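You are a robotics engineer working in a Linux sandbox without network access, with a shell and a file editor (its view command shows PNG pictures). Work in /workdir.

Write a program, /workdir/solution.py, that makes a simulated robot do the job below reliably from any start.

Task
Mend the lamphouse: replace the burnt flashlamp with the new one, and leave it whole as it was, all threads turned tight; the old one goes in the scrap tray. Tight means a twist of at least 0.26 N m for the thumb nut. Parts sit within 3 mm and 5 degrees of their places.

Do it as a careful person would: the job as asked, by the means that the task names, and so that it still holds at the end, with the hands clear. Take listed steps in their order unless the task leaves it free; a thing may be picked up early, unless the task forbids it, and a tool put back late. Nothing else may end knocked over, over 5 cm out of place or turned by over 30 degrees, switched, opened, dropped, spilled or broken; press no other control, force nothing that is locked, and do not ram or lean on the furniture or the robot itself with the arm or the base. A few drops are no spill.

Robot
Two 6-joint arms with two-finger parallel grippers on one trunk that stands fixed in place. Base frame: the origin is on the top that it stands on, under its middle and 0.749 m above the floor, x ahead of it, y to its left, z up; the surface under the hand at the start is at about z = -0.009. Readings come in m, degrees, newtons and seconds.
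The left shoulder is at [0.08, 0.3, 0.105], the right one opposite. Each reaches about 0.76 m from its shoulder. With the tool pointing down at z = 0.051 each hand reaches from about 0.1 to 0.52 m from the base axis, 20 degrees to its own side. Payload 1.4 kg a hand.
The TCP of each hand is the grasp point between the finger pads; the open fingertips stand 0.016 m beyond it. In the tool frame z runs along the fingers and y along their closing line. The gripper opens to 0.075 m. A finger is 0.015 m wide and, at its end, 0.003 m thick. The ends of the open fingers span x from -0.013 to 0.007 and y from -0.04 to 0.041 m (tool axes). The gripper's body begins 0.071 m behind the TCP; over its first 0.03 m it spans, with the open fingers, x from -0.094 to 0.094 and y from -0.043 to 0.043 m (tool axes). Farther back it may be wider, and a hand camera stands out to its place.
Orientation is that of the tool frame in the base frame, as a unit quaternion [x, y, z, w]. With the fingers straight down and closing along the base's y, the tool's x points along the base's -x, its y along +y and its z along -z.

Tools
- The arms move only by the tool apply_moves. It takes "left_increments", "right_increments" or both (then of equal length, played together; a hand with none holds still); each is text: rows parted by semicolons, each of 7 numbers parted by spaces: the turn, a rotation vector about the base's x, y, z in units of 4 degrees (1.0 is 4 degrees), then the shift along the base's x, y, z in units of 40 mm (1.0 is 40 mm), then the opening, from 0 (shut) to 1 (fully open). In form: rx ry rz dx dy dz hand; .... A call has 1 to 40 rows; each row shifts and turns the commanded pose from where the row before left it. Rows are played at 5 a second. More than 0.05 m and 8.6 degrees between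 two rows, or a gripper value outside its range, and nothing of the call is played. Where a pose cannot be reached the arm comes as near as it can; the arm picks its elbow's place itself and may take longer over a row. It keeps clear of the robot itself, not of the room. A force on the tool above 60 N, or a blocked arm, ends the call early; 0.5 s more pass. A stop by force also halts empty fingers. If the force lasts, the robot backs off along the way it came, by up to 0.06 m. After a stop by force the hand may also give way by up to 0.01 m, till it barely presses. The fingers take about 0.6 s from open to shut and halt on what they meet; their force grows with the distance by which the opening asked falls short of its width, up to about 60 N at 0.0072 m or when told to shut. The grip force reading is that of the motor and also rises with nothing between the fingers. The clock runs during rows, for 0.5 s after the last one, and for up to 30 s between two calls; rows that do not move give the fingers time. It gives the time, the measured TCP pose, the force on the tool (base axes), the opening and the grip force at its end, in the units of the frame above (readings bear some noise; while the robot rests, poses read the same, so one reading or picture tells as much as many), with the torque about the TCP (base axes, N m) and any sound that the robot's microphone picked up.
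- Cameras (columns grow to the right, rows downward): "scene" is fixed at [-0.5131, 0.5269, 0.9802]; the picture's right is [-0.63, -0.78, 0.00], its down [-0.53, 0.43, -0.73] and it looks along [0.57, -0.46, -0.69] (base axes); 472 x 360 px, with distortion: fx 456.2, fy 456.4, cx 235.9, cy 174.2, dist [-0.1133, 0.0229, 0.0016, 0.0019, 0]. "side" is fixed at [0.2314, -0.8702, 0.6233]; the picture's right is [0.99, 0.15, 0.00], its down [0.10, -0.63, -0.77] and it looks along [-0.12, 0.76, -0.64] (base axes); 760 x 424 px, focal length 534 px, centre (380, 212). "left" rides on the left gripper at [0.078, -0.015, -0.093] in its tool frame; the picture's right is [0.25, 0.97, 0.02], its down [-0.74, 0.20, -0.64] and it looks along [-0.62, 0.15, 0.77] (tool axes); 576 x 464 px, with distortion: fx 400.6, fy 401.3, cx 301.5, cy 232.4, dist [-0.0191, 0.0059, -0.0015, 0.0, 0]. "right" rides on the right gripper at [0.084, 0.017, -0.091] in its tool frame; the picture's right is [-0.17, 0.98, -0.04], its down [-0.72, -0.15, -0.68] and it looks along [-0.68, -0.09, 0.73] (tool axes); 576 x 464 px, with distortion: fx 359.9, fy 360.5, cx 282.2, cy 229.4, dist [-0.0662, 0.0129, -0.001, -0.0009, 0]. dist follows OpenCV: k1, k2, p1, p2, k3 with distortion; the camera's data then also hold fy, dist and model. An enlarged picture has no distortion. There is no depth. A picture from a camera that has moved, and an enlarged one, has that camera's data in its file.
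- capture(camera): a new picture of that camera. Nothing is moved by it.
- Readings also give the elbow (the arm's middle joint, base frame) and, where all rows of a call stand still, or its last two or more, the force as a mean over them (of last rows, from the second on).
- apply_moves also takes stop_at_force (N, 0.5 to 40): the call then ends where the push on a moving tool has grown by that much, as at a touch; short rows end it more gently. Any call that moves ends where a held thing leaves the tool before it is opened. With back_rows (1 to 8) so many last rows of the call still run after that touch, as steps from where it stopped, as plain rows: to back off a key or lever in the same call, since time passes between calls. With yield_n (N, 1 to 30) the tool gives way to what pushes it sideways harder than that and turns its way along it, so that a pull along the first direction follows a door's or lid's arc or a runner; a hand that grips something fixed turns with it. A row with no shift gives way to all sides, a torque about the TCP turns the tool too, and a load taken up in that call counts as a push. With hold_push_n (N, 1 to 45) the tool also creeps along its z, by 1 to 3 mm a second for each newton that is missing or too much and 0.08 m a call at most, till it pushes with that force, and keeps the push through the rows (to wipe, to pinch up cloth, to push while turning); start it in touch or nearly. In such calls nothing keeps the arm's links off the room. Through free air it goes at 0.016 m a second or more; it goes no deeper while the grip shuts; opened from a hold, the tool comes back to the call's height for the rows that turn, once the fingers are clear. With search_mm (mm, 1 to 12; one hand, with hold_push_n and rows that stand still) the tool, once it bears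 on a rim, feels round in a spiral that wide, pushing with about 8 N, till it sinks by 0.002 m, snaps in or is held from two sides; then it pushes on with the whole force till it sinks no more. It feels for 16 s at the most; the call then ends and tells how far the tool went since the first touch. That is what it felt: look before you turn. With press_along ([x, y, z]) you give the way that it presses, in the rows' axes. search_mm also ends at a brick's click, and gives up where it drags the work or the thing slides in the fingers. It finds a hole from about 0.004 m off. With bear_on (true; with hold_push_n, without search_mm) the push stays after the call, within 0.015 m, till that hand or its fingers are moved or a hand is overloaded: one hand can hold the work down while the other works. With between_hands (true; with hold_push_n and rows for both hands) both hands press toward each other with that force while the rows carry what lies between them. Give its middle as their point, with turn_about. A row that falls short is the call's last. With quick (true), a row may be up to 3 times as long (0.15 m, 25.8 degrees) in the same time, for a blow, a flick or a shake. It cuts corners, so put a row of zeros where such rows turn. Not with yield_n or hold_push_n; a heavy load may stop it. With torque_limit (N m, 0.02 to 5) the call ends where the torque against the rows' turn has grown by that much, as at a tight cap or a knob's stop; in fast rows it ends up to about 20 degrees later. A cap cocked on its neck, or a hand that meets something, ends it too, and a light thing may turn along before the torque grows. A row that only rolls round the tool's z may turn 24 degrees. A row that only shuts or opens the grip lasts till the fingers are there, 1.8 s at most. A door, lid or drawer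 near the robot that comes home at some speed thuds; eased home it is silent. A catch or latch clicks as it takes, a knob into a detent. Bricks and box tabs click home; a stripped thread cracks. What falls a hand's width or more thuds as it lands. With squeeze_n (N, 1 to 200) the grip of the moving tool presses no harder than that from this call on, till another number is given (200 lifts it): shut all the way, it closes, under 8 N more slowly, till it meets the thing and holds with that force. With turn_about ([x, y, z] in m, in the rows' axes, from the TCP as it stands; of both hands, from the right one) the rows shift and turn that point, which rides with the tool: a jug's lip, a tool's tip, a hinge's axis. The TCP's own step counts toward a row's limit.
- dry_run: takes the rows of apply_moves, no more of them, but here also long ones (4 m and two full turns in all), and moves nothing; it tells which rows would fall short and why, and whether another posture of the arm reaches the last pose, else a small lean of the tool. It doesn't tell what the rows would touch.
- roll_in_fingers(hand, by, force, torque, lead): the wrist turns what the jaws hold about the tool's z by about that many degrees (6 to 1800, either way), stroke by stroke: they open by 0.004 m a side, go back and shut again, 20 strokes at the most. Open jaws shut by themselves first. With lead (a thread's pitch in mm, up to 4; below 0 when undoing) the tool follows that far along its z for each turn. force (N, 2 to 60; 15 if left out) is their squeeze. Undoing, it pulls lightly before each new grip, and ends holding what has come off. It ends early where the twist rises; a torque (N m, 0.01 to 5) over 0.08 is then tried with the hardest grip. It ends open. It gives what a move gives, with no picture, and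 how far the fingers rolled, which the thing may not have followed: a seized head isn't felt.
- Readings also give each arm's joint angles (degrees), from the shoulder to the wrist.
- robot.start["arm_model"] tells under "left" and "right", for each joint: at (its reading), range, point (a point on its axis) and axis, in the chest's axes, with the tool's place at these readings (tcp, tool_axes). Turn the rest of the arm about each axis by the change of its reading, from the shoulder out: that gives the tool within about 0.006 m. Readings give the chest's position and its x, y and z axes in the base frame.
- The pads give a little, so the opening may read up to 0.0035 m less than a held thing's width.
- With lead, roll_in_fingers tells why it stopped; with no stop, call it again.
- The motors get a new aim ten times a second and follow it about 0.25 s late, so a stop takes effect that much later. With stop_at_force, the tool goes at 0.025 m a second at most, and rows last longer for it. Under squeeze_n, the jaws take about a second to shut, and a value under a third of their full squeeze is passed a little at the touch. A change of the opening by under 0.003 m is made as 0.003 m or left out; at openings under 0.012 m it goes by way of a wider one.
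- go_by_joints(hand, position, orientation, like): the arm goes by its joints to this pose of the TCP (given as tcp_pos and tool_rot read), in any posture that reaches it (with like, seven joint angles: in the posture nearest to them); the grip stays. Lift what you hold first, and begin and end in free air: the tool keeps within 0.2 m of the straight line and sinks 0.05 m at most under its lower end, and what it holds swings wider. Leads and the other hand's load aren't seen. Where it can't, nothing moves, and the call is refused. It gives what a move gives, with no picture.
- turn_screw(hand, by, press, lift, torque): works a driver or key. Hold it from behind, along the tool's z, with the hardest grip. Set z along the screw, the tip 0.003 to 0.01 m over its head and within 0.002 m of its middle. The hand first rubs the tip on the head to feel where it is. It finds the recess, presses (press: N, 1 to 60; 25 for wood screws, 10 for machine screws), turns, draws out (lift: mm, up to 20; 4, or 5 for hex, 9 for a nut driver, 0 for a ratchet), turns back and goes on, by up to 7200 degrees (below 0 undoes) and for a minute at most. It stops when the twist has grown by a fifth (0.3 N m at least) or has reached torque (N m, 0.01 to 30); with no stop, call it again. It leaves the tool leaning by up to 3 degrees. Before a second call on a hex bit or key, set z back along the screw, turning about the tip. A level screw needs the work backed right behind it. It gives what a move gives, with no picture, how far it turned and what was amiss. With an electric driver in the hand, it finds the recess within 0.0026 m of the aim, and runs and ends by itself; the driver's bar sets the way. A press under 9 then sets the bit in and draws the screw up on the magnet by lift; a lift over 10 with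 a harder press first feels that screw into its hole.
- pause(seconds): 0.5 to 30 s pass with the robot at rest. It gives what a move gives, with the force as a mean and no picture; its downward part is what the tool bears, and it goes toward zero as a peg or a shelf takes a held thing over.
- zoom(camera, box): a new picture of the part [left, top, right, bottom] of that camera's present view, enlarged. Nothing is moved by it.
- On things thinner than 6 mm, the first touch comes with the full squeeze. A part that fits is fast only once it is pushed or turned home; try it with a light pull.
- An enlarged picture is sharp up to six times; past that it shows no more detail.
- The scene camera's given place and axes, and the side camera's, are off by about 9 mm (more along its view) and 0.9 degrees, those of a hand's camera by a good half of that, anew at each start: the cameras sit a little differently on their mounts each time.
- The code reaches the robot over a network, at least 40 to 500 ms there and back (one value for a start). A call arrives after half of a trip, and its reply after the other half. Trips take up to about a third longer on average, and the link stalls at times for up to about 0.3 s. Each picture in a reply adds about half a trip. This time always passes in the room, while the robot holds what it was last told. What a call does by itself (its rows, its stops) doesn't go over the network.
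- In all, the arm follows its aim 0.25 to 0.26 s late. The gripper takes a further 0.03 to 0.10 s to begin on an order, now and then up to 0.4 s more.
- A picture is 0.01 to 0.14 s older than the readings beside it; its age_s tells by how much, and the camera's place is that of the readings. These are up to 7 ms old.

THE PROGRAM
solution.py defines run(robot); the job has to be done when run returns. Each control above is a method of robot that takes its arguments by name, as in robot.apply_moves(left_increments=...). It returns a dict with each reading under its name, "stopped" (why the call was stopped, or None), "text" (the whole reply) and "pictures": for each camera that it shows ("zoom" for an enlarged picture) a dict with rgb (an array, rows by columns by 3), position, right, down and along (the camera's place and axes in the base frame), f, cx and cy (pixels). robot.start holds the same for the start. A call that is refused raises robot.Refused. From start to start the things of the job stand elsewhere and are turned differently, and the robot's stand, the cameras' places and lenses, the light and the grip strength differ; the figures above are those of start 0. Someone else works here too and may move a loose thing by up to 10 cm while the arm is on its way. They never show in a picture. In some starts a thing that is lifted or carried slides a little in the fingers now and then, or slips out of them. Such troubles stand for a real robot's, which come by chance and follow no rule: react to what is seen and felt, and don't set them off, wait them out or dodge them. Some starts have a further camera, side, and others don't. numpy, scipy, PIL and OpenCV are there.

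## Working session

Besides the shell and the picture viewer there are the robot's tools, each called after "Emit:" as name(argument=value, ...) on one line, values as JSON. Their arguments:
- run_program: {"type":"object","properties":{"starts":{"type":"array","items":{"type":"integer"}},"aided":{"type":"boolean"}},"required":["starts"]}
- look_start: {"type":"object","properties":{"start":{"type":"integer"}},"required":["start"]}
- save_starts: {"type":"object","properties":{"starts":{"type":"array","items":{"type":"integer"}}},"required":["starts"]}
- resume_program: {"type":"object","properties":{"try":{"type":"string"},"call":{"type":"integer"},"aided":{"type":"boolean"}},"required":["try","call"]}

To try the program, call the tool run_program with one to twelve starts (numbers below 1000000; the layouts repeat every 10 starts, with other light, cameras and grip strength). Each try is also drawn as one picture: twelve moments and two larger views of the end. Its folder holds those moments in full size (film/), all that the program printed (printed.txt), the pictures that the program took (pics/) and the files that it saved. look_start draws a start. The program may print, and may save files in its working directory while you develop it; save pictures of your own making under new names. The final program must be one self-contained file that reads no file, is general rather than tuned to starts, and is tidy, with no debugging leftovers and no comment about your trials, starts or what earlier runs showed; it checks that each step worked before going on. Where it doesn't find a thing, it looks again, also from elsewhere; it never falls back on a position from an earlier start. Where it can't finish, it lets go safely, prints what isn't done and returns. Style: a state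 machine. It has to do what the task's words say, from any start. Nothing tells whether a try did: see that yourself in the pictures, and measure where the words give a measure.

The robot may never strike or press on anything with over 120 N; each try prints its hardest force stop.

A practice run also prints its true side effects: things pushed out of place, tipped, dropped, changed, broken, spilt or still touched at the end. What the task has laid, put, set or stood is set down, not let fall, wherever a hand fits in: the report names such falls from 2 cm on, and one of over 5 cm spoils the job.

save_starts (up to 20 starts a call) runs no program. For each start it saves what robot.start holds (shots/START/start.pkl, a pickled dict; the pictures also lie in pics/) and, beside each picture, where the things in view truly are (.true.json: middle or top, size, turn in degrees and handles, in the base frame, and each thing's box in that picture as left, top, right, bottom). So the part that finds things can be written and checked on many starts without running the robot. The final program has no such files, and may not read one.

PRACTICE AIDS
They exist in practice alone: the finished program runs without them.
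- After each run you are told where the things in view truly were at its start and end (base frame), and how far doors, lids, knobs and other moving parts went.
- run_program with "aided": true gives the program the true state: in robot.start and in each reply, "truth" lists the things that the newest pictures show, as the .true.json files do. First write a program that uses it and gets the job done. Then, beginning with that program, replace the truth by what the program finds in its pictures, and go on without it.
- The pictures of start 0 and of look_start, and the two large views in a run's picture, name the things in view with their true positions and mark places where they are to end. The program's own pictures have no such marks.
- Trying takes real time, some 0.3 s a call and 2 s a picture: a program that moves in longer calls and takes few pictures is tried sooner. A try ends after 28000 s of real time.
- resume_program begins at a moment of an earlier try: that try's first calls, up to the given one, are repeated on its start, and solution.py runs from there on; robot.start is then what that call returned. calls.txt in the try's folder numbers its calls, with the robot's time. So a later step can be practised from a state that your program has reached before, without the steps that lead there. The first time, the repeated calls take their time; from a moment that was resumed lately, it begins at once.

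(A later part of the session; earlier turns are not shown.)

```bash
cd /workdir && cat src/50_arm.py src/55_view.py
```

```text
# ----------------------------------------------------------------------------- the arms

OPEN = 0.075
FINGERTIP = 0.0202


class Arm:
    """One arm. A read pose is what its motors tell; pose() is where the fingers are believed to be.

    The joints are soft and have friction, so they come to rest short of their aim."""

    TO_FINGERS = pose((0, 0.0005, -0.0034))
    SLACK = np.array([0.18, 0, 0, 0.05, 0.08, 0.05]) * DEG
    PLAY = np.array([0.12, 0.06, 0.06, 0.12, 0.12, 0.12]) * DEG
    STIFFNESS = np.array([80, 80, 80, 10, 10, 10])
    WOBBLE = spread(0.25, 0.06)

    def __init__(self, robot, belief, side):
        self.robot, self.belief, self.side, self.name = robot, belief, side, side + " hand"
        model = robot.start["arm_model"][side]
        self.joints = [k for k, axis in enumerate(model["axis"]) if np.any(axis)]
        chest = np.array(robot.start["chest position"]).round(3)
        self.axes = unit(np.array(model["axis"])[self.joints])
        self.points = np.array(model["point"])[self.joints] + chest
        self.origin = np.array(model["at"])[self.joints] * DEG
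        self.limits = np.array(model["range"])[self.joints] * DEG
        self.tool = pose(model["tcp"] + chest, Rotation.from_matrix(np.array(model["tool_axes"]).T).as_matrix())
        self.base = self.points[0] * (1, 1, 0)
        self.zero_slot = belief.add(np.array([1.5, 1, 1, 2, 2, 2]) * DEG)
        self.gain_slot = belief.add([0.005, 0.015, 0.015, 0.015, 0.008, 0.003])
        self.slack_slot = belief.add(np.array([0.06, 0.03, 0.03, 0.07, 0.07, 0.07]) * DEG)
        self.base_slot = belief.add(spread((1, 1, 3), 0.15))
        self.tool_slot = belief.add(spread(1, 0.15))
        self.play_slot = belief.add(self.PLAY)
        self.wobble_slot = belief.add(self.WOBBLE)
        self.q, self.heading, self.sag, self.held = self.origin, np.zeros(6), np.zeros(6), None
        self.take(robot.start)
        self.asked = self.gap
        self.reaim()
        self.camera = Camera(robot, belief, side, self)

    # Where things are for given joint angles

    def links(self, q):
        """How each link has moved from its place in the arm's model."""
        R = rot((q - self.origin)[..., None] * self.axes)
        moved = pose(self.points - (R @ self.points[..., None])[..., 0], R)
        for k in range(1, 6):
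            moved[..., k, :, :] = moved[..., k - 1, :, :] @ moved[..., k, :, :]
        return moved

    def true_links(self, x=None, q=None):
        q, value = self.q if q is None else q, self.belief.value
        true = (q + value(self.zero_slot, x) + value(self.gain_slot, x) * (q - self.origin) + value(self.play_slot, x)
                - (self.SLACK + value(self.slack_slot, x)) * self.heading)
        foot = pose(self.base) @ nudge(value(self.base_slot, x)) @ pose(-self.base)
        return foot[..., None, :, :] @ self.links(true)

    def read_pose(self, q):
        return self.links(q)[..., -1, :, :] @ self.tool

    def fingers(self, x=None):
        value = self.belief.value
        return self.tool @ self.TO_FINGERS @ nudge(value(self.tool_slot, x) + value(self.wobble_slot, x))

    def pose(self, x=None, q=None):
        return self.true_links(x, q)[..., -1, :, :] @ self.fingers(x)

    placed = pose

    def levers(self, links):
        """For each joint, how the tool shifts and turns with it."""
        axes = (links[..., :3, :3] @ self.axes[..., None])[..., 0]
        points = (links[..., :3, :3] @ self.points[..., None])[..., 0] + links[..., :3, 3]
        return np.concatenate([np.cross(axes, (links[..., -1:, :, :] @ self.tool)[..., :3, 3] - points), axes], -1)

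    def solve(self, target, q=None, read=False):
        """The joint readings that bring the fingers to poses; far beyond the limits where there are none."""
        if q is None:
            way, sense = bearing(target[..., :3, 3] - self.base), self.axes[0, 2]
            roll = wrap(bearing(target[..., 0]) - way - np.pi)
            q = np.stack(np.broadcast_arrays(sense * way, 0.2, 1.7, 1.2, np.pi / 2, -sense * roll), -1)
        tool = self.tool if read else self.fingers()
        for _ in range(14):
            links = self.links(q) if read else self.true_links(q=q)
            T = links[..., -1, :, :] @ tool
            miss = np.concatenate([(target - T)[..., :3, 3], rotvec(target @ inv(T))], -1)
            there = np.abs(miss).max(-1, keepdims=True) < 2e-5
            if there.all():
                break
            J = self.levers(links)
            step = np.linalg.solve(J @ J.swapaxes(-1, -2) + 1e-6 * np.eye(6), J @ miss[..., None])[..., 0]
            q = q + step / np.maximum(1, np.abs(step).max(-1, keepdims=True) / 0.5)
        return np.where(there, q, TURN)

    def leeway(self, q):
        """The angle that is left to the nearest joint limit."""
        return np.minimum(q - self.limits[:, 0], self.limits[:, 1] - q).min(-1)

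    def within_limits(self, q, margin):
        return np.clip(q, self.limits[:, 0] + margin, self.limits[:, 1] - margin)

    def limb(self, q, link, count):
        """Points along the upper arm (link 1) or the forearm (link 2)."""
        return apply(self.true_links(q=q)[..., link, :, :], np.linspace(*self.points[link:link + 2], count))

    def balls(self, gap=None):
        return hand_balls(max(self.gap, self.asked) if gap is None else gap, self.camera.mount[1, 3])

    def hold(self):
        """The pose of the held thing in the tool's frame."""
        return inv(self.pose()) @ self.held.pose()

    def lead_for(self, force, torque=(0, 0, 0), q=None):
        """How far the aim has to lead for the tool to press in this way."""
        return self.levers(self.links(self.q if q is None else q)) @ np.concatenate([force, torque]) / self.STIFFNESS

    def push(self):
        """The force with which the joints press the tool down, friction included."""
        return -np.linalg.solve(self.levers(self.links(self.q)), self.STIFFNESS * (self.aim - self.q - self.sag))[2]

    # Readings

    def note(self, read):
        self.passes(self.solve(read, self.q, read=True))

    def passes(self, q):
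        self.heading = np.clip(self.heading + (q - self.q) / (0.2 * DEG), -1, 1)
        self.q = q

    def take(self, reply, lead_in=None):
        """Takes in the readings of a reply; lead_in is the way that the joints last went."""
        def reading(name):
            return reply[f"{self.side}_{name}"]

        q = self.solve(pose(reading("tcp_pos"), Rotation.from_quat(reading("tool_rot")).as_matrix()),
                       np.array(reading("joint angles"))[self.joints] * DEG, read=True)
        keep = 0.95 * np.exp(-np.abs(q - self.q).max() / (25 * DEG))
        self.belief.loosen(self.play_slot, self.PLAY * np.sqrt(1 - keep ** 2), keep)
        self.belief.loosen(self.wobble_slot, self.WOBBLE * np.sqrt(1 - keep ** 2), keep)
        self.belief.loosen(self.zero_slot, np.full(6, 0.005 * DEG))
        if lead_in is not None:
            self.passes(q - lead_in)
        self.passes(q)
        self.gap, self.twist = reading("finger_gap"), reading("ft_torque")[2]
        self.solid = finger_shape(self.gap)

    # Moves

    def rows(self, aims, gaps):
        """The text for rows of joint angles and openings, from the present aim on."""
        T = self.read_pose(np.vstack([self.aim, aims]))
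        rows = np.column_stack([rotvec(T[1:] @ inv(T[:-1])) / (4 * DEG), np.diff(T[:, :3, 3], axis=0) / 0.04,
                                np.clip(np.broadcast_to(gaps, len(aims)) / OPEN, 0, 1)])
        return {f"{self.side}_increments": "; ".join(" ".join(f"{v:.5f}" for v in row) for row in rows)}

    def play(self, aims, gaps=None, **options):
        """Plays rows of joint angles and openings. Tells why the robot stopped, or None."""
        aims = self.within_limits(np.array(aims), 0.6 * DEG)
        gaps = np.broadcast_to(self.asked if gaps is None else gaps, len(aims))
        for first in range(0, len(aims), 40):
            some = slice(first, first + 40)
            reply = self.robot.apply_moves(**self.rows(aims[some], gaps[some]), **options)
            last_way = aims[some][-1] - aims[some][-4:][0]
            self.take(reply, last_way * (np.abs(last_way) > DEG))
            self.aim, self.asked = aims[some][-1], gaps[some][-1]
            if reply["stopped"] or any("out of reach" in key for key in reply):
                self.aim, self.adrift = self.q, True
                return reply["stopped"] or "out of reach"
        return None

    def refuses(self, path):
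        """Whether the robot would fall short anywhere along a path of joint angles."""
        reply = self.robot.dry_run(**self.rows(path[::-1][::len(path) // 40 + 1][::-1], self.asked))
        return any("fall short" in key for key in reply)

    def reaim(self):
        """In free air: makes the aim known again after a stopped call."""
        angles = np.zeros(7)
        angles[self.joints] = self.q / DEG
        self.aim, self.adrift, here = self.q, False, self.read_pose(self.q)
        try:
            self.take(self.robot.go_by_joints(hand=self.side, position=here[:3, 3].tolist(), like=angles.tolist(),
                                              orientation=Rotation.from_matrix(here[:3, :3]).as_quat().tolist()))
        except self.robot.Refused:
            self.adrift = True

    def trace(self, poses):
        """Joint angles along poses of the fingers."""
        path = self.solve(poses)
        if self.leeway(path).min() < -DEG:
            raise Trouble(f"the {self.name} can't reach")
        return path

    def upward(self, start, height):
        """Joint angles on the way up from a pose; the tool leans where the wrist can't keep it straight."""
        path = self.solve(between(start, raised(start, height), 0.008))
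        path = path[self.leeway(path) > -25 * DEG]
        if not len(path):
            raise Trouble(f"the {self.name} can't reach")
        return self.within_limits(path, 2 * DEG)

    def follow(self, path, **options):
        """Goes along joint angles through free air."""
        fading = np.clip(1 - np.arange(1, len(path) + 1) / 3, 0, 1)[:, None]
        aims = path + self.sag + fading * (self.aim - self.q - self.sag)
        stopped = self.play(np.vstack([aims, path[-1] + self.sag]), **options)
        if stopped:
            raise Trouble(f"the {self.name} was stopped: {stopped}")

    def move(self, target, pace=0.015, **options):
        """Goes straight to a pose, by pace metres a row."""
        self.follow(self.trace(between(self.pose(), target, pace)), **options)

    def steer(self, target, pace=0.005, free=True):
        """Goes straight to a pose and keeps the aim ahead by what the joints lag.

        In free air, a joint that has to turn back is relieved of its lead at once."""
        path = self.trace(between(self.pose(), target, pace, 4 * DEG))
        lead, miss = self.aim - self.q, path[-1] - self.q
        if free:
            lead = np.where((miss * (lead - self.sag) < 0) & (np.abs(miss) > 0.04 * DEG), self.sag, lead)
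        stopped = self.play(np.vstack([path, path[-1]]) + np.clip(lead, -3.5 * DEG, 3.5 * DEG))
        if stopped:
            raise Trouble(f"the {self.name} was stopped: {stopped}")

    def settle(self, target, within=0.5 * MM, tries=6):
        """In free air: creeps on against the joints' friction till the fingers are over or at the target."""
        for _ in range(tries):
            miss = offset(self.pose(), target) * (1, 1, 0.5, 0.03, 0.04, 0.08)
            if max(norm(miss[:3]), norm(miss[3:])) < within:
                return
            self.steer(target)

    def grip(self, gap, **options):
        self.play([self.aim] * 2, gap, **options)


# ----------------------------------------------------------------------------- seeking things in a picture

CELL = 0.004
CHART = np.stack(np.meshgrid(np.arange(-0.1, 0.55, CELL), np.arange(-0.65, 0.65, CELL), 0, indexing="ij"), -1)[:, :, 0]


def peaks(score, least, size, count=3):
    """The indices of the highest summits."""
    at = np.argwhere((score == ndimage.maximum_filter(score, size)) & (score > least))
    return at[np.argsort(-score[tuple(at.T)])[:count]]


class View:
    """A picture, read as a chart of the table."""

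    def __init__(self, room, camera, points=None):
        self.room, self.camera, self.picture = room, camera, camera.shoot(points)

    def chart(self, height, skip=()):
        """The colours at this height over the table, and where nothing known but skip hides them."""
        T = self.camera.pose()
        points = apply(self.room.belief.pose(), CHART + height * EZ)
        local = apply(inv(T), points)
        pixels = self.picture.project(local)
        shown = self.picture.shows(pixels) & (local[..., 2] > 0.03)
        rays, distance = unit(local[shown]), norm(local[shown])
        screens = [(thing.solid, inv(T) @ thing.placed()) for thing in self.room.screens(skip)]
        clear = first_hit(screens, rays)[0] > distance + 0.03
        for arm in [arm for arm in self.room.arms if arm is not self.camera.arm]:
            for centre in apply(inv(T), np.vstack([arm.limb(arm.q, link, 8) for link in (1, 2)])):
                along = np.clip(rays @ centre, 0, distance)
                clear &= centre @ centre - along * (2 * rays @ centre - along) > 0.045 ** 2
        shown[shown] = clear
        return self.picture.colours(pixels), shown

    def bare(self):
        """Where the chart shows the bare table."""
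        rgb, shown = self.chart(0)
        shown &= self.room.among_things()
        if shown.sum() < 500:
            return np.zeros_like(shown)
        tone = np.log((rgb + 5) / (np.percentile(rgb[shown], 60, axis=0) + 5))
        rough = ndimage.morphological_gradient(tone.mean(-1), 3)
        return shown & (np.ptp(tone, axis=-1) < 0.2) & (np.abs(tone.mean(-1) + 0.15) < 0.5) & (rough < 0.3)

    def guesses(self, thing):
        """Scores and poses on the table where the picture shows something like the thing's mark."""
        if thing.mark is None:
            return self.leaflet_guesses()
        stuff, length, width, height = thing.mark
        rgb, shown = self.chart(height * MM, self.room.pile(thing))
        like = looks_like(rgb, stuff) * shown
        if stuff in (PLAIN, DARK):
            around = cv2.medianBlur(np.clip(rgb, 0, 255).astype(np.uint8), 15).astype(float)
            like *= ramp(norm(rgb - around) / (norm(around) + 10), 0.06, 0.2 if stuff == PLAIN else 0.5)
        yaws = np.arange(-180, 0, 6) * DEG
        patch = np.moveaxis(np.mgrid[-30:31, -30:31, 0:1], 0, -1)[:, :, 0] * CELL / MM
        score = []
        for yaw in yaws:
            beyond = (np.abs(patch @ rot(EZ * yaw))[..., :2] - np.array([length, width]) * thing.scale() / 2).max(-1)
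            inside, ring = ramp(beyond, 2, -2), (beyond > 7) & (beyond < 18)
            score.append((cv2.filter2D(like, -1, 1.4 * inside - ring) - cv2.filter2D(0.4 * shown, -1, inside))
                         / inside.sum())
        best, lift = np.max(score, 0), max(-thing.solid.bounds()[0][2], 0) * EZ
        return [(best[i, j], flat(CHART[i, j] + lift, yaws[np.array(score)[:, i, j].argmax()]))
                for i, j in peaks(best, 0.12, 9)]

    def leaflet_guesses(self):
        """Scores and poses on the table where the picture shows something like the leaflet's print."""
        back = inv(self.camera.pose()) @ self.room.belief.pose()
        square = 0.015 * self.picture.focal[0] / norm(apply(back, (0.35, 0, 0.1)))
        grey = self.picture.rgb.min(2) + 10
        ink = 1 - grey / cv2.morphologyEx(grey, cv2.MORPH_CLOSE, np.ones((int(4.5 * square),) * 2))
        if self.camera.arm:
            ink[self.room.blind_spots(self.camera.arm)] = 0.1
        ink = cv2.GaussianBlur(ink, (0, 0), 0.35 * square)
        printed = np.float32([[int(digit) for digit in row] for row in LEAFLET_INK.replace(".", "0").split()])
        printed = cv2.resize(printed, None, fx=2, fy=2)
        across, yaws, ranges = np.arange(-700, 700, 7.5), np.arange(-134, -45, 4) * DEG, np.arange(0.2, 0.52, 0.012)
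        strip = on_leaflet(across, np.arange(296, 0, -7.5)[:, None]) * MM
        score = np.zeros((len(yaws), len(ranges), len(across) - printed.shape[1] + 1))
        for i, j in np.ndindex(score.shape[:2]):
            T = back @ spin(EZ, yaws[i]) @ pose(EY * ranges[j])
            if inv(T)[1, 3] < 0:
                pixels = self.picture.project(apply(T, strip)).astype(np.float32)
                seen = cv2.remap(ink, pixels, None, cv2.INTER_LINEAR, borderValue=0.1)
                score[i, j] = cv2.matchTemplate(seen, printed, cv2.TM_CCOEFF_NORMED)[0]
        return [(score[i, j, k], spin(EZ, yaws[i]) @ pose(((across[k] + 206) * MM, ranges[j], 0)))
                for i, j, k in peaks(score, 0.35, 5)]
```

```bash
cd /workdir && cat src/60_room.py src/70_eyes.py
```

```text
# ----------------------------------------------------------------------------- the room and ways through it

JOINT_EFFORT = np.array([0.3, 0.3, 0.3, 0.15, 0.15, 0.08])


class Room:
    """The arms and all things, with the means to move among them."""

    def __init__(self, robot):
        self.belief = belief = Belief()
        self.arms = [Arm(robot, belief, side) for side in ("left", "right")]
        self.camera = Camera(robot, belief, "scene")
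        size = belief.add([0.06])
        self.stand = Thing(belief, "stand", stand_shape(), belief.add([0]))
        self.leaflet = Thing(belief, "leaflet", leaflet_shape(), belief.add([0.01, 0.03, 0.02]))
        self.tray = Thing(belief, "scrap tray", tray_shape(), belief.add([0.03] * 3), (RED, 180, 102, 18))
        self.cradle = Thing(belief, "lamp cradle", cradle_shape(), size, (BLUE, 140, 50, 7))
        self.body = Thing(belief, "lamphouse", body_shape(), size, (ORANGE, 200, 46, 70))
        self.old_lamp, self.new_lamp = [
            Part(belief, which + " flashlamp", lamp_shape(), size, (PLAIN, 120, 12, 6),
                 seat=LAMP_Z * EZ, entry=0.007, width=0.010, tips=-0.009, squeeze=12) for which in ("burnt", "new")]
        self.hood = Part(belief, "reflector hood", hood_shape(), size, (GOLD, 146, 40, 18),
                         seat=HOOD_Z * EZ, entry=0.018, width=0.0337, tips=0.005, squeeze=35)
        self.plate = Part(belief, "clamp plate", plate_shape(), size, (ORANGE, 200, 46, 8),
                          seat=PLATE_Z * EZ, entry=STUD_TOP - PLATE_Z, width=0.0438, tips=0.0008, squeeze=45)
        self.nuts = [
            Part(belief, which + " thumb nut", nut_shape(), size, (DARK, 26, 26, 12), seat=(x, 0, NUT_Z + THREAD),
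                 entry=STUD_TOP - NUT_Z - THREAD, width=0.0274, tips=0.003, squeeze=200, round_about=True)
            for which, x in (("first", -STUD_X), ("second", STUD_X))]
        self.things = [self.stand, self.leaflet, self.tray, self.cradle, self.body, self.old_lamp, self.new_lamp,
                       self.hood, self.plate, *self.nuts]
        self.stand.put(belief, pose(0.007 * EZ), spread(0, 0))
        self.postures = {arm: self.sample_postures(arm) for arm in self.arms}

    def known(self, skip=()):
        return [thing for thing in self.things if thing.lowest().parent and thing not in skip]

    def other(self, arm):
        return self.arms[arm is self.arms[0]]

    def screens(self, skip=()):
        return self.known(skip) + [arm for arm in self.arms if arm not in skip]

    def pile(self, thing):
        """The thing with all that it lies on or under."""
        return [other for other in self.things if other.lowest() is thing.lowest()]

    def overlaps(self, thing):
        """Whether a thing is supposed to be where another one is."""
        core = apply(thing.placed(), thing.solid.frame() * (0.8, 0.6, 0)) + 0.004 * EZ
        return any(other.distance(core).min() < 0 for other in self.known(self.pile(thing)))

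    def among_things(self):
        """The part of the chart that lies between the robot and the things on its table, or beside the leaflet."""
        points = [thing.rim() for thing in self.known([self.stand]) if thing.parent is self.belief]
        if self.leaflet.parent:
            points.append(apply(self.leaflet.pose(), self.leaflet.solid.frame() * (1.9, 0.8, 0)))
        sides = ConvexHull(np.vstack(points + [arm.base for arm in self.arms] + [-0.03 * EX])[:, :2]).equations
        return (CHART[..., :2] @ sides[:, :2].T + sides[:, 2]).max(-1) < 0

    @staticmethod
    def blind_spots(arm):
        """The pixels of a hand's camera that the fingers and their load cover."""
        lens, back = arm.camera.lens, inv(arm.camera.pose())
        pixels = np.stack(np.meshgrid(*[np.arange(3.5, size, 8) for size in lens.size]), -1)
        depth, _ = first_hit([(own.solid, back @ own.placed()) for own in (arm, arm.held) if own], lens.rays(pixels))
        covered = ndimage.binary_dilation(np.isfinite(depth).reshape(pixels.shape[:2]))
        return cv2.resize(covered.astype(np.uint8), lens.size.tolist()) > 0

    def sample_postures(self, arm, count=3000):
        """Joint angles with the hand all over the table, pointing down or leaning outward."""
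        way, reach, height, roll = self.belief.random.uniform((-115 * DEG, 0.13, 0.05, -112 * DEG),
                                                              (115 * DEG, 0.48, 0.21, 112 * DEG), (count, 4)).T
        places = arm.base + np.column_stack([reach * np.cos(way), reach * np.sin(way), height])
        q = arm.solve(downward(places, way + np.pi + roll), read=True)
        return arm.within_limits(q[arm.leeway(q) > -12 * DEG], 3 * DEG)

    def clearance(self, arm, q, gap=None, load=None, skip=(), table=True):
        """For rows of joint angles, how far the hand, the forearm and a load keep from everything.

        load is points in the tool's frame; left out, it is the thing that the hand holds."""
        if load is None:
            load = apply(inv(arm.pose()), arm.held.rim()) if arm.held else np.zeros((0, 3))
        balls = np.vstack([arm.balls(gap), np.pad(load, ((0, 0), (0, 1)))])
        centres, radii = apply(arm.pose(q=q), balls[:, :3]), balls[:, 3]
        shoulder, elbow = np.split(arm.limb(q, 1, 2), 2, -2)
        bone = elbow - shoulder
        along = np.clip(((centres - shoulder) * bone).sum(-1) / (bone * bone).sum(-1), 0, 1)
        least = (norm(centres - shoulder - along[..., None] * bone) - radii - 0.036).min(-1)
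        centres, radii = np.concatenate([centres, arm.limb(q, 2, 6)], -2), np.pad(radii, (0, 6), constant_values=0.045)
        other = self.other(arm)
        theirs = np.vstack([apply(other.pose(), other.balls()[:, :3]), other.limb(other.q, 1, 6),
                            other.limb(other.q, 2, 6)])
        points = centres.reshape(-1, 3)
        apart = points[:, 2] - self.belief.pose()[2, 3] if table else np.ones(len(points))
        near = ((points > theirs.min(0) - 0.15) & (points < theirs.max(0) + 0.15)).all(1) & (other not in skip)
        sizes = np.pad(other.balls()[:, 3], (0, 12), constant_values=0.045) + 0.01
        apart[near] = np.minimum(apart[near], (cdist(points[near], theirs) - sizes).min(1))
        for thing in self.known(skip):
            if thing is not arm.held:
                apart = np.minimum(apart, thing.distance(points) - 0.004 * (thing in (self.leaflet, self.stand)))
        return np.minimum(least, (apart.reshape(centres.shape[:-1]) - radii).min(-1))

    @staticmethod
    def stretch(arm, a, b):
        """Rows of joint angles from a to b, without a."""
        T = arm.read_pose(np.linspace(a, b, 6))
        step = offset(T[:-1], T[1:])
        count = int(5 * max(norm(step[:, :3]).max() / 0.022, norm(step[:, 3:]).max() / (7 * DEG))) + 1
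        return np.linspace(a, b, count + 1)[1:]

    def route(self, arm, goal, margin):
        """Rows of joint angles to a goal, by a short way that keeps well clear and carries a load low."""
        ends = np.array([arm.q, goal])
        at_ends = self.clearance(arm, ends)
        if at_ends[1] < -0.003:
            raise Trouble(f"there is no room for the {arm.name}")
        margin = min(margin, at_ends.min() - 0.002)
        postures = self.belief.random.permutation(self.postures[arm])[:900]
        lifted = np.vstack([arm.solve(raised(arm.pose(q=ends), height), ends) for height in (0.02, 0.045, 0.08)])
        nodes = np.vstack([arm.within_limits(lifted[arm.leeway(lifted) > -15 * DEG], 2 * DEG), postures])
        nodes = np.vstack([ends, nodes[self.clearance(arm, nodes) > margin + 0.004]])
        length = cdist(nodes * JOINT_EFFORT, nodes * JOINT_EFFORT)
        height = arm.read_pose(nodes)[:, 2, 3]
        cost = length * (1 + (3 * (height + height[:, None]) if arm.held else 0)) + 0.03
        checked = np.eye(len(nodes), dtype=bool)
        for attempt in range(400):
            if attempt == 40:
                cost[(length > 0.22) & ~checked] = np.inf
            before = dijkstra(cost, indices=1, return_predecessors=True)[1]
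            way = [0]
            while way[-1] > 1 or len(way) == 1:
                way.append(before[way[-1]])
            if way[-1] < 0:
                break
            legs = {(a, b): self.stretch(arm, nodes[a], nodes[b]) for a, b in zip(way, way[1:])}
            if all(checked[leg] for leg in legs):
                return np.vstack(list(legs.values()))
            for (a, b), rows in legs.items():
                if not checked[a, b]:
                    clear = self.clearance(arm, np.linspace(nodes[a], nodes[b], 2 * len(rows) + 1))
                    toll = np.inf if clear.min() < margin else 4 * ramp(clear, 0.03, 0).mean() * length[a, b]
                    cost[a, b] = cost[b, a] = cost[a, b] + toll
                    checked[a, b] = checked[b, a] = True
        raise Trouble(f"there is no free way for the {arm.name}")

    def go(self, arm, goal):
        """Takes an arm through free air to these joint angles."""
        if arm.adrift:
            arm.reaim()
        for margin in (0.01, 0.016, 0.024):
            path = self.route(arm, goal, margin)
            if not arm.refuses(path):
                arm.follow(path)
                arm.sag += 0.15 * (np.clip(arm.aim - arm.q, -2 * DEG, 2 * DEG) - arm.sag)
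                return
        raise Trouble(f"the {arm.name} would meet the robot itself")

    def rest(self, arm):
        """Folds an arm away on its own side."""
        way, reach = combinations(np.arange(0, 100, 10) * DEG, [0.19, 0.23, 0.28])
        turned = way * np.sign(arm.base[1])
        places = arm.base + np.column_stack([reach * np.cos(turned), reach * np.sin(turned), 0.165 + 0 * way])
        q = arm.within_limits(arm.solve(downward(places, turned + np.pi), read=True), 3 * DEG)
        goal = q[np.argmax(np.minimum(self.clearance(arm, q), 0.035) - 0.01 * np.abs(way - 60 * DEG) - 0.05 * reach)]
        if np.abs(goal - arm.q).max() > 12 * DEG:
            self.go(arm, goal)

    def make_way(self, arm):
        self.rest(self.other(arm))


# ----------------------------------------------------------------------------- finding and watching things

OVERVIEW = np.array([42, -15, 76, 85, 90, 0]) * DEG
ANYWHERE = spread((60, 60, 0.2), (0.1, 0.1, 10))


class Eyes:
    """Finds things, and keeps what is believed of them true to the pictures."""

    def __init__(self, room):
        self.room, self.belief = room, room.belief
        self.bare = np.zeros(CHART.shape[:2], bool)
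        self.vantages = {arm: [] for arm in room.arms}
        self.acquainted = []

    def match(self, picture, camera, things, within=0.05):
        return self.belief.match(picture, camera, things, self.room.screens(things), within)

    def fit(self, picture, camera, thing, least=0.55):
        """Fits a thing's pile, allowing for more and more movement. Gives the accepted match, or None."""
        lowest, before, best = thing.lowest(), (self.belief.x, self.belief.P), None
        for slip in (0.1, 3, 10):
            if lowest.parent is self.belief:
                lowest.doubt((slip, slip, 0), (0, 0, 0.6 * slip))
            else:
                lowest.doubt((2 * slip, 0.1, slip), (0.3, 2 * slip, 0.2))
            match = self.match(picture, camera, self.room.pile(thing))
            self.belief.x, self.belief.P = before
            if match.good(least) and (best is None or match.merit() > best.merit() + 3):
                best = match
            if match.good(0.75) and match.surprise < 4:
                break
        if best:
            best.accept()
        return best

    def look(self, arm, thing=None, around=None):
        """Looks from where the hand is at its load and at a thing. Tells whether that was seen."""
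        picture, match = arm.camera.shoot(around), None
        for each in [each for each in (arm.held, thing) if each]:
            match = self.fit(picture, arm.camera, each)
        return bool(match) and match.share(thing or arm.held) > 0.45

    def glance(self, arm):
        """Looks at all that stands in view, and notes where the table is bare."""
        view = View(self.room, arm.camera)
        for thing in (self.room.body, self.room.cradle, self.room.tray, self.room.leaflet):
            if thing.parent:
                match = self.match(view.picture, arm.camera, self.room.pile(thing))
                if match.good(0.65) and match.merit() > 4:
                    match.accept()
        self.bare |= view.bare()

    def measure_fingers(self, arm):
        """Learns from the fingers' outlines how the camera sits on the hand."""
        for gap in (0, OPEN):
            arm.grip(gap)
            match = self.match(arm.camera.shoot(), arm.camera, [arm])
            if match.good(0.5):
                match.accept()

    def overview(self):
        """Raises both hands above everything, and takes pictures from there and from the room."""
        for arm in self.room.arms:
            if self.room.leaflet.parent:
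                self.room.go(arm, OVERVIEW)
            else:
                risen = np.concatenate([arm.q[:1], OVERVIEW[1:]])
                arm.follow(np.vstack([self.room.stretch(arm, arm.q, risen), self.room.stretch(arm, risen, OVERVIEW)]))
        return [View(self.room, owner.camera) for owner in (*self.room.arms, self.room)]

    def take_vantage(self, arm, points, weights=1.0):
        """Takes a hand to a new place from where its camera sees these points well."""
        self.room.make_way(arm)
        postures = self.room.postures[arm]
        postures = postures[arm.read_pose(postures)[:, 2, 3] > 0.135]
        camera = arm.camera.pose(q=postures)
        local = apply(inv(camera), points)
        pixels = arm.camera.lens.project(local)
        seen = arm.camera.lens.shows(pixels, 25) & (local[..., 2] > 0.05)
        seen[seen] = ~self.room.blind_spots(arm)[tuple(pixels[seen].astype(int).T[::-1])]
        worth = seen * weights * (0.3 + ramp(norm(local), 0.6, 0.2))
        worth /= worth.sum(1).max() + 1e-9
        cost = 0.5 * norm((postures - arm.q) * JOINT_EFFORT)
        for earlier in self.vantages[arm][-3:]:
            cost += 0.6 * ramp(norm(offset(earlier, camera) * (1, 1, 1, 0.1, 0.1, 0.1)), 0.16, 0)
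        some = np.argsort(cost - worth.sum(1))[:200]
        some = some[self.room.clearance(arm, postures[some]) > (0.02 if self.vantages[arm] else 0.03)][:30]
        if not len(some):
            raise Trouble(f"the {arm.name} has no place to look from")
        for k in some:
            screens = [(thing.solid, inv(camera[k]) @ thing.placed()) for thing in self.room.known([arm.held])]
            worth[k] *= first_hit(screens, unit(local[k]))[0] > norm(local[k]) - 0.04
        best = some[np.argmin(cost[some] - worth[some].sum(1))]
        self.room.go(arm, postures[best])
        self.vantages[arm].append(camera[best])

    def inspect(self, arm, thing):
        """Looks at a thing from near by, and from a second place if need be."""
        for _ in range(2):
            self.take_vantage(arm, thing.rim(0.04))
            if self.look(arm, thing):
                self.glance(arm)
                return True
        return False

    def acquaint(self, arm):
        """Learns an arm's errors by looking at the lamphouse from several sides."""
        if arm not in self.acquainted:
            for _ in range(3):
                if not self.inspect(arm, self.room.body):
                    self.find(self.room.body)
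            self.acquainted.append(arm)

    def spot(self, views, thing, wrong=()):
        """Puts a thing where the pictures show it best. Tells whether they do."""
        before, pile, best = (self.belief.x, self.belief.P), self.room.pile(thing), None
        for score, guess, view in [(*guess, view) for view in views for guess in view.guesses(thing)]:
            thing.put(self.belief, guess, ANYWHERE)
            if all(norm((guess - T)[:2, 3]) > 0.03 for T in wrong) and not self.room.overlaps(thing):
                match = self.match(view.picture, view.camera, pile, within=0.018)
                if match.good(0.35) and (best is None or score + match.share() > best[0]):
                    best = score + match.share(), guess, match
            self.belief.x, self.belief.P = before
        thing.parent = self.belief if best else None
        if best:
            thing.base = best[1]
            best[2].accept()
        return bool(best)

    def nearest_arm(self, point):
        return min(self.room.arms, key=lambda arm: norm(point - arm.base) + (0.2 if arm.held else 0))

    def find(self, thing):
        """Seeks a thing on the table, most of all around where it was, till a close look confirms it."""
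        last = thing.pose()[:3, 3] if thing.parent else None
        places = apply(self.belief.pose(), CHART[35:-25:8, 20:-20:8].reshape(-1, 3))
        unseen = np.ones(len(places)) if last is None else 0.02 + np.exp(-(norm((places - last)[:, :2]) / 0.12) ** 2)
        wrong = []
        for attempt in range(8):
            thing.parent = None
            if attempt == 2:
                views = self.overview()
            else:
                arm = self.nearest_arm(places[np.argmax((cdist(places, places) < 0.15) @ unseen)])
                self.take_vantage(arm, places, unseen)
                views = [View(self.room, arm.camera), View(self.room, self.room.camera, places[unseen > unseen.mean()])]
                unseen *= 1 - 0.8 * views[0].chart(0.01)[1][35:-25:8, 20:-20:8].ravel()
            if self.spot(views, thing, wrong):
                if self.inspect(self.nearest_arm(thing.pose()[:3, 3]), thing):
                    return
                wrong.append(thing.base)
        thing.parent = None
        raise Trouble(f"the {thing.name} is nowhere to be seen")

    def survey(self):
        """Finds the leaflet, the lamphouse, the tray and the cradle."""
        room = self.room
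        if not room.body.parent:
            for arm in room.arms:
                self.measure_fingers(arm)
            views = self.overview()
            for thing in (room.leaflet, room.body, room.tray, room.cradle):
                thing.parent = None
                if self.spot(views, thing):
                    for view in views:
                        match = self.match(view.picture, view.camera, room.pile(thing))
                        if match.good(0.6) and match.merit() > 4:
                            match.accept()
            for view in views:
                self.bare |= view.bare()
        for thing in (room.body, room.tray, room.cradle):
            if not (thing.parent and self.inspect(self.nearest_arm(thing.pose()[:3, 3]), thing)):
                self.find(thing)
```

```bash
cd /workdir && cat src/80_hands.py
```

```text
# ----------------------------------------------------------------------------- taking and placing parts

IN_HAND = spread((1.5, 0.5, 1.5), (1.5, 2, 1))
IN_SEAT = spread((0.7, 0.5, 0.2), (0.2, 0.2, 0.5))


class Hands:
    """Chooses grips, and takes parts from one place to another."""

    def __init__(self, room, eyes):
        self.room, self.eyes, self.belief = room, eyes, room.belief
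        self.plots = {}

    def use(self, arm):
        self.room.make_way(arm)
        self.eyes.acquaint(arm)

    # Choosing

    def holds(self, part):
        """Costs and poses in the tool's frame at which a part can be held, with one end in the camera's view."""
        floor = self.belief.pose()[2, 3] + (0.003 if part.parent is self.room.tray else 0) - part.pose()[2, 3]
        ahead = 0.5 * max(part.solid.bounds()[1][0] * part.scale() - 0.048, 0)
        lean = np.array([0, -8, 8, -16, 16, -24, 24, -32, 32] if ahead else [0]) * DEG
        tips = max(part.tips * part.scale(), floor + 0.0008) + 0.007 * np.abs(lean)
        tool = raised(pose(ahead * EX), tips) @ spin(EY, lean) @ spin(EX, np.pi) @ pose(-FINGERTIP * EZ)
        return 2 * np.abs(lean), inv(tool)

    def strain(self, arm, part, hold, poses, on):
        """How awkward it is to have a part at these poses on something; infinite where it can't be done."""
        tools = poses @ inv(hold)
        cost = np.full(len(tools), np.inf)
        reach = norm((tools[:, :3, 3] - arm.base)[:, :2])
        some = np.flatnonzero(reach < 0.62)
        if len(some):
            q = arm.solve(np.stack([tools[some], raised(tools[some], part.entry + 0.012)]))
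            leeway = arm.leeway(q).min(0)
            some, q, leeway = some[leeway > 1.5 * DEG], q[:, leeway > 1.5 * DEG], leeway[leeway > 1.5 * DEG]
        if len(some):
            skip = [part, self.room.other(arm)] + ([] if on is self.belief else self.room.pile(on))
            load = apply(hold, part.solid.frame(0.03) * part.scale())
            clear = self.room.clearance(arm, q, part.opening(), load, skip, table=False).min(0)
            cost[some] = np.where(clear > -0.002, ramp(leeway, 8 * DEG, 0) + 4 * ramp(clear, 0.025, -0.002) ** 2
                                  + 6 * ramp(reach[some], 0.28, 0.6) ** 2, np.inf)
        return cost

    def place_pose(self, on, base):
        return self.belief.pose() @ base if on is self.belief else on.spot(base)

    def plan(self, part, on, bases, costs):
        """The best arm, turn of the part, hold and one of the bases to bring a part to; None if there is none."""
        least, best = np.inf, None
        for arm in self.room.arms:
            for cost, hold in zip(*self.holds(part)):
                cost += 0 if arm in self.eyes.acquainted else 0.3
                if cost < least:
                    taking = self.strain(arm, part, hold, part.pose() @ part.turns, part.parent)
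                    cost += taking.min()
                if cost < least:
                    placing = costs + self.strain(arm, part, hold, self.place_pose(on, bases), on)
                    cost += placing.min()
                if cost < least:
                    least, best = cost, (arm, part.turns[taking.argmin()], hold, bases[placing.argmin()])
        return best

    def parking(self, part):
        """Poses on the bare table where a part has room, and their costs."""
        free = ndimage.binary_closing(self.eyes.bare, iterations=2)
        points = apply(self.belief.pose(), CHART[free] + 0.004 * EZ)
        apart = [thing.distance(points) - 0.012 * (thing is self.room.stand)
                 for thing in self.room.known([part]) if thing.parent is self.belief]
        apart += [other.solid.distance(apply(inv(self.belief.pose() @ base), points) / other.scale())
                  for other, base in self.plots.items() if other is not part and other.parent is self.room.body]
        free[free] = np.min(apart, 0) > 0.011
        space = ndimage.distance_transform_edt(free) * CELL
        low, high = np.array(part.solid.bounds()) * part.scale()
        cells = np.argwhere(space > high[1])
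        if not len(cells):
            raise Trouble(f"the table has no room for the {part.name}")
        cells, yaws = self.belief.random.choice(cells, 30000), self.belief.random.uniform(0, TURN, 30000)
        spine = np.linspace(-1, 1, 15)[:, None, None] * (high[0] - 0.7 * high[1]) * rot(np.outer(yaws, EZ))[:, :2, 0]
        spare = ndimage.map_coordinates(space, (cells + spine / CELL).T, order=1).min(1) - high[1]
        some = np.flatnonzero(spare > 0)[:400]
        if not len(some):
            raise Trouble(f"the table has no room for the {part.name}")
        bases = flat(CHART[tuple(cells[some].T)] + max(-low[2], 0) * EZ, yaws[some])
        return bases, 2 * norm((bases - part.pose())[:, :2, 3]) + 0.8 * ramp(spare[some], 0.02, 0)

    def book(self, part):
        """Keeps a place on the table free for a part."""
        plan = self.plan(part, self.belief, *self.parking(part))
        if plan:
            self.plots[part] = plan[3]

    # Moving

    def approach(self, arm, target, thing):
        """Takes the hand high over a pose at a thing, and makes sure that the thing is still there."""
        T = target()
        top = max([each.rim()[:, 2].max() for each in self.room.pile(thing)]) if thing else -np.inf
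        height = max(top + FINGERTIP + 0.02 - T[2, 3], 0.035)
        self.room.go(arm, arm.upward(T, height)[-1])
        self.check_hold(arm)
        if thing and not (self.eyes.look(arm, thing) or self.eyes.look(arm, thing, thing.rim())):
            self.refind(arm, thing)
            raise Trouble(f"the {thing.name} wasn't seen where it was expected")
        if norm((target() - T)[:2, 3]) > 0.015:
            raise Trouble("the aim has moved")

    def refind(self, arm, thing):
        if not self.eyes.inspect(arm, thing):
            lowest = thing.lowest()
            self.eyes.find(thing if lowest is not thing and self.eyes.inspect(arm, lowest) else lowest)

    @staticmethod
    def holding(arm, part):
        return -0.0045 < arm.gap - part.width * part.scale() < 0.004

    def check_hold(self, arm):
        if arm.held and not self.holding(arm, arm.held):
            raise Trouble(f"the {arm.held.name} has slipped")

    def straddle(self, arm, part, target):
        """Brings the open fingers to both sides of a part."""
        arm.asked = part.opening() + 0.012
        self.approach(arm, target, part)
        above = (part.solid.bounds()[1][2] - part.tips) * part.scale() + 0.004
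        arm.asked = part.opening()
        arm.move(raised(target(), above))
        self.eyes.look(arm, part)
        arm.settle(raised(target(), above), within=2 * MM, tries=2)
        arm.steer(raised(target(), 0.004))
        self.eyes.look(arm, part)
        arm.settle(target(), within=0.6 * MM, tries=4)

    def clasp(self, arm, part):
        arm.grip(0, squeeze_n=part.squeeze)
        if not self.holding(arm, part):
            raise Trouble(f"the fingers didn't close on the {part.name}")

    def adopt(self, arm, part, turn, hold):
        """Believes from now on that a part, turned into its like, goes with the hand."""
        slid = offset(hold, inv(arm.pose()) @ part.pose() @ turn) * (1, 0, 1, 0, 1, 0)
        part.taken_from, part.seat = (part.parent, part.base @ turn), part.seat @ turn
        part.put(arm, hold @ nudge(slid), IN_HAND)
        arm.held = part

    def draw_up(self, arm, height, force=9):
        """Pulls straight up, with that force at most. Tells whether the hand rose."""
        start = arm.pose()
        for _ in range(25):
            risen, spare = arm.pose()[2, 3] - start[2, 3], force + arm.push()
            if risen > height:
                return True
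            if spare < 1:
                break
            arm.steer(raised(start, risen + min(0.0015 * spare, 0.008)), free=False)
        arm.play([arm.q + arm.sag] * 2)
        return False

    def pick(self, arm, part, turn, hold):
        self.straddle(arm, part, lambda: part.pose() @ turn @ inv(hold))
        self.clasp(arm, part)
        guided = 0 if part.parent is self.belief else part.entry
        self.adopt(arm, part, turn, hold)
        free = arm.pose()[2, 3] + guided + 0.004
        for _ in range(3):
            if self.draw_up(arm, free - arm.pose()[2, 3], force=12):
                break
            self.wriggle(arm, -5)
        else:
            raise Trouble(f"the {part.name} sticks")
        self.check_hold(arm)
        self.eyes.look(arm)

    @staticmethod
    def wriggle(arm, push, strength=1.0):
        """Presses down with that force, while it nudges the held part to all sides and twists it."""
        angles = np.arange(12) * TURN / 6
        leads = [arm.lead_for((strength * np.cos(angle), strength * np.sin(angle), -push),
                              (0, 0, 0.25 * strength * np.sin(1.5 * angle))) for angle in angles]
        arm.play(arm.q + arm.sag + np.array(leads + 2 * [arm.lead_for(-push * EZ)]))

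    @staticmethod
    def touch_down(arm, target):
        """Lowers the hand toward a pose till it bears on something. Tells how far above the pose that is."""
        gliding = max(arm.push(), 1.0)
        for _ in range(25):
            above = arm.pose()[2, 3] - target[2, 3]
            if arm.push() > gliding + 3 or above < -0.008:
                break
            arm.steer(raised(target, above - 0.003), free=False)
        return arm.pose()[2, 3] - target[2, 3]

    def lay(self, arm, target):
        """Sets the held part down on something flat."""
        arm.move(raised(target(), 0.016))
        self.eyes.look(arm)
        arm.steer(raised(target(), 0.008))
        if self.touch_down(arm, target()) > 0.006:
            raise Trouble(f"the {arm.held.name} came down on something")

    def insert(self, arm, target):
        """Lowers the held part into its guides. Where it is caught, it tries again a little aside."""
        part, body = arm.held, self.room.body
        entry = part.entry * part.scale()
        arm.move(raised(target(), entry + 0.012))
        self.eyes.look(arm, body)
        for attempt in range(14):
            aside = pose(0.5 * MM * np.sqrt(max(attempt - 1, 0)) * rot(2.4 * attempt * EZ)[0])
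            arm.steer(raised(aside @ target(), entry + 0.006))
            self.eyes.look(arm, body)
            self.eyes.look(arm, body, self.near_end(arm))
            for height in (0.004, 0.003, 0.002):
                arm.settle(raised(aside @ target(), entry + height), within=0.4 * MM, tries=2)
            above = self.touch_down(arm, aside @ target())
            for _ in range(3):
                if above > 0.002:
                    self.wriggle(arm, 2)
                    before, above = above, self.touch_down(arm, raised(arm.pose(), target()[2, 3] - arm.pose()[2, 3]))
                    if above > before - 0.002:
                        break
            self.check_hold(arm)
            part.doubt((1, 0.1, 1.5), (1, 3, 0.3))
            self.eyes.look(arm, body)
            rim = part.rim()
            if (rim - apply(target() @ inv(arm.pose()), rim))[:, 2].max() < 0.0035:
                return
            arm.move(raised(target(), entry + 0.012), pace=0.005)
        raise Trouble(f"the {part.name} doesn't go into its place")

    @staticmethod
    def near_end(arm):
        """Points around the end of the held part that the camera sees best."""
        rim = arm.held.rim(0.005)
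        ahead = apply(inv(arm.pose()), rim)[:, 0]
        rim = rim[ahead > min(ahead.max(), 0.06) - 0.03]
        return np.vstack([rim + 0.012 * way for way in (EX, -EX, EY, -EY, -2 * EZ)])

    def release(self, arm, part):
        """Takes the strain off, opens the fingers and draws them up."""
        arm.play([arm.q + arm.sag + arm.lead_for(-EZ)] * 2)
        width, T = arm.gap, arm.pose()
        arm.play([arm.q + arm.sag] * 3, [width + 0.004, part.opening(), part.opening()])
        arm.held = None
        arm.follow(arm.upward(T, 0.035))

    def back_off(self, arm):
        """Takes a hand up from wherever a step has left it; an empty one opens first."""
        if not arm.held:
            arm.play([arm.q + arm.sag] * 2, min(arm.gap + 0.015, OPEN))
        if arm.pose()[2, 3] < 0.12:
            arm.follow(arm.upward(arm.pose(), min(0.135 - arm.pose()[2, 3], 0.05)))

    def place(self, arm, on, base):
        part = arm.held

        def target():
            return self.place_pose(on, base) @ inv(arm.hold())

        self.approach(arm, target, None if on is self.belief else on)
        if on is self.room.body:
            self.insert(arm, target)
            part.put(on, base, spread(1.5, (1, 1.5, 1.5)))
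        else:
            self.lay(arm, target)
            part.put(on, base, spread((4, 4, 0.3 if on is self.belief else 3), (0.2, 0.2, 4)))
        self.release(arm, part)
        if not (self.eyes.look(arm, part) or self.eyes.inspect(arm, part)):
            self.refind(arm, part)
            raise Trouble(f"the {part.name} isn't where it was put")

    def bring(self, part, on, bases, costs):
        """Takes a part to one of these places, by way of the table if no hand reaches both ends."""
        plan = self.plan(part, on, bases, costs)
        if plan is None and on is not self.belief:
            stops, _ = self.parking(part)
            middle = (part.pose() + self.place_pose(on, bases[0]))[:2, 3] / 2
            self.bring(part, self.belief, stops, 12 * norm(stops[:, :2, 3] - middle))
            plan = self.plan(part, on, bases, costs)
        if plan is None:
            raise Trouble(f"no hand can bring the {part.name} there")
        arm, turn, hold, base = plan
        self.use(arm)
        self.pick(arm, part, turn, hold)
        self.place(arm, on, base)

    def set_aside(self, arm):
        """Lays what a hand holds on the table."""
        bases, costs = self.parking(arm.held)
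        costs = costs + self.strain(arm, arm.held, arm.hold(), self.belief.pose() @ bases, self.belief)
        if np.isinf(costs.min()):
            raise Trouble(f"the {arm.name} reaches no place for the {arm.held.name}")
        self.place(arm, self.belief, bases[costs.argmin()])


# ----------------------------------------------------------------------------- turning a nut

TIGHT = 0.45


class Spanner:
    """A hand at a nut that sits on its stud. It turns the nut in strokes; angles grow as it is undone."""

    def __init__(self, hands, nut):
        self.hands, self.nut = hands, nut
        self.hold = hands.holds(nut)[1][0]
        self.arm, self.low, self.high = self.choose()
        self.angle = None

    def choose(self):
        """The arm with the longest easy stroke, and the angles at which that begins and ends."""
        angles, strokes = np.arange(0, 720, 5) * DEG, []
        for arm in self.hands.room.arms:
            costs = self.hands.strain(arm, self.nut, self.hold, self.nut.pose() @ spin(EZ, angles[:72]), self.nut.parent)
            for most in (1.0, 1.5, 2.2, 3.0, 4.5):
                for run, in ndimage.find_objects(ndimage.label(np.tile(costs, 2) < most)[0]):
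                    low, high = angles[run][[0, -1]]
                    strokes.append((min(high - low, 210 * DEG) / (2 + most), arm, low, high))
        best = max(strokes, key=lambda stroke: stroke[0], default=[0])
        if best[0] < 0.1:
            raise Trouble(f"no hand can turn the {self.nut.name}")
        return best[1:]

    def tool(self, angle):
        return self.nut.pose() @ spin(EZ, angle) @ inv(self.hold)

    def aims(self, end, step):
        angles = np.linspace(self.angle, end, int(abs(end - self.angle) / step) + 2)
        self.angle = end
        return self.arm.trace(self.tool(angles)) + self.arm.sag

    def height(self):
        """How far the nut stands above the clamp plate."""
        return (inv(self.nut.parent.pose()) @ self.nut.pose())[2, 3] / self.nut.scale() - NUT_Z

    def count(self, angle):
        """Believes that the nut has followed its thread for this angle."""
        self.nut.base = raised(self.nut.base, np.clip(PITCH * angle / TURN, -self.height(), THREAD - self.height()))
        self.nut.doubt((0, 0, 0.3 * abs(angle) / TURN), 0)

    def reach(self, angle):
        self.hands.use(self.arm)
        self.hands.straddle(self.arm, self.nut, lambda: self.tool(angle))
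        self.angle = angle
        self.hands.clasp(self.arm, self.nut)

    def regrip(self, angle):
        """Opens the fingers, turns back to an angle and shuts them again."""
        arm = self.arm
        arm.play([arm.q + arm.sag], self.nut.opening())
        if arm.adrift:
            arm.reaim()
        arm.play(self.aims(angle, 22 * DEG), quick=True)
        if not self.hands.eyes.look(arm, self.nut) and not self.hands.eyes.look(arm, self.nut):
            raise Trouble(f"the {self.nut.name} isn't seen on its stud")
        arm.settle(self.tool(angle), within=1.2 * MM, tries=2)
        self.hands.clasp(arm, self.nut)

    def turn(self, end, push=0.0, **options):
        self.count(end - self.angle)
        aims = self.aims(end, 21 * DEG)
        aims = aims + self.arm.lead_for(-push * EZ, q=aims)
        return self.arm.play(np.vstack([aims[1:], aims[-1]]), quick=True, **options)

    def undo(self):
        """Turns the nut off its thread, and ends holding it above the stud."""
        arm, nut = self.arm, self.nut
        self.reach(self.low)
        self.turn(min(self.low + 20 * DEG, self.high))
        for _ in range(int(14 * TURN / (self.high - self.low))):
            self.turn(self.high)
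            if self.height() > THREAD - 0.0004 and self.hands.holding(arm, nut):
                on_stud = arm.pose()
                if self.hands.draw_up(arm, 0.004, force=8):
                    nut.base = raised(nut.base, (arm.pose() - on_stud)[2, 3])
                    self.hands.adopt(arm, nut, spin(EZ, self.angle), self.hold)
                    nut.taken_from = self.hands.room.body, nut.seat
                    self.hands.draw_up(arm, nut.entry + 0.002)
                    self.hands.check_hold(arm)
                    return
            self.regrip(self.low)
        raise Trouble(f"the {nut.name} doesn't come off")

    def twist(self, readings=1):
        """The twist against tightening, as it is read and as the wrist's lag tells it."""
        read = [self.arm.twist]
        for _ in range(readings - 1):
            self.arm.play([self.arm.aim])
            read.append(self.arm.twist)
        return np.array([np.mean(read), (Arm.STIFFNESS * (self.arm.q - self.arm.aim) * self.arm.axes[:, 2])[5]])

    def do_up(self):
        """Runs the nut down its thread, and turns on in small steps till it is tight."""
        idle, turned, twist = [np.array([0.03, 0.1])], 0, 0
        self.reach(self.high)
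        while turned < 11 * TURN:
            if self.angle < self.low + 5 * DEG or self.arm.adrift or not self.hands.holding(self.arm, self.nut):
                self.regrip(self.high)
            coasting = (self.height() - 0.0007) / PITCH * TURN
            step = min(6 * DEG if twist > 0.15 else max(20 * DEG, coasting), self.angle - self.low)
            turned += step
            if step > 25 * DEG:
                if not self.turn(self.angle - step, push=2, torque_limit=0.2):
                    idle.append(self.twist())
            else:
                self.turn(self.angle - step)
            twist = (self.twist() - np.median(idle, 0)).mean()
            if twist > TIGHT - 0.03 and (self.twist(4) - np.median(idle, 0)).mean() > TIGHT:
                self.hands.release(self.arm, self.nut)
                return
        raise Trouble(f"the {self.nut.name} doesn't get tight")
```

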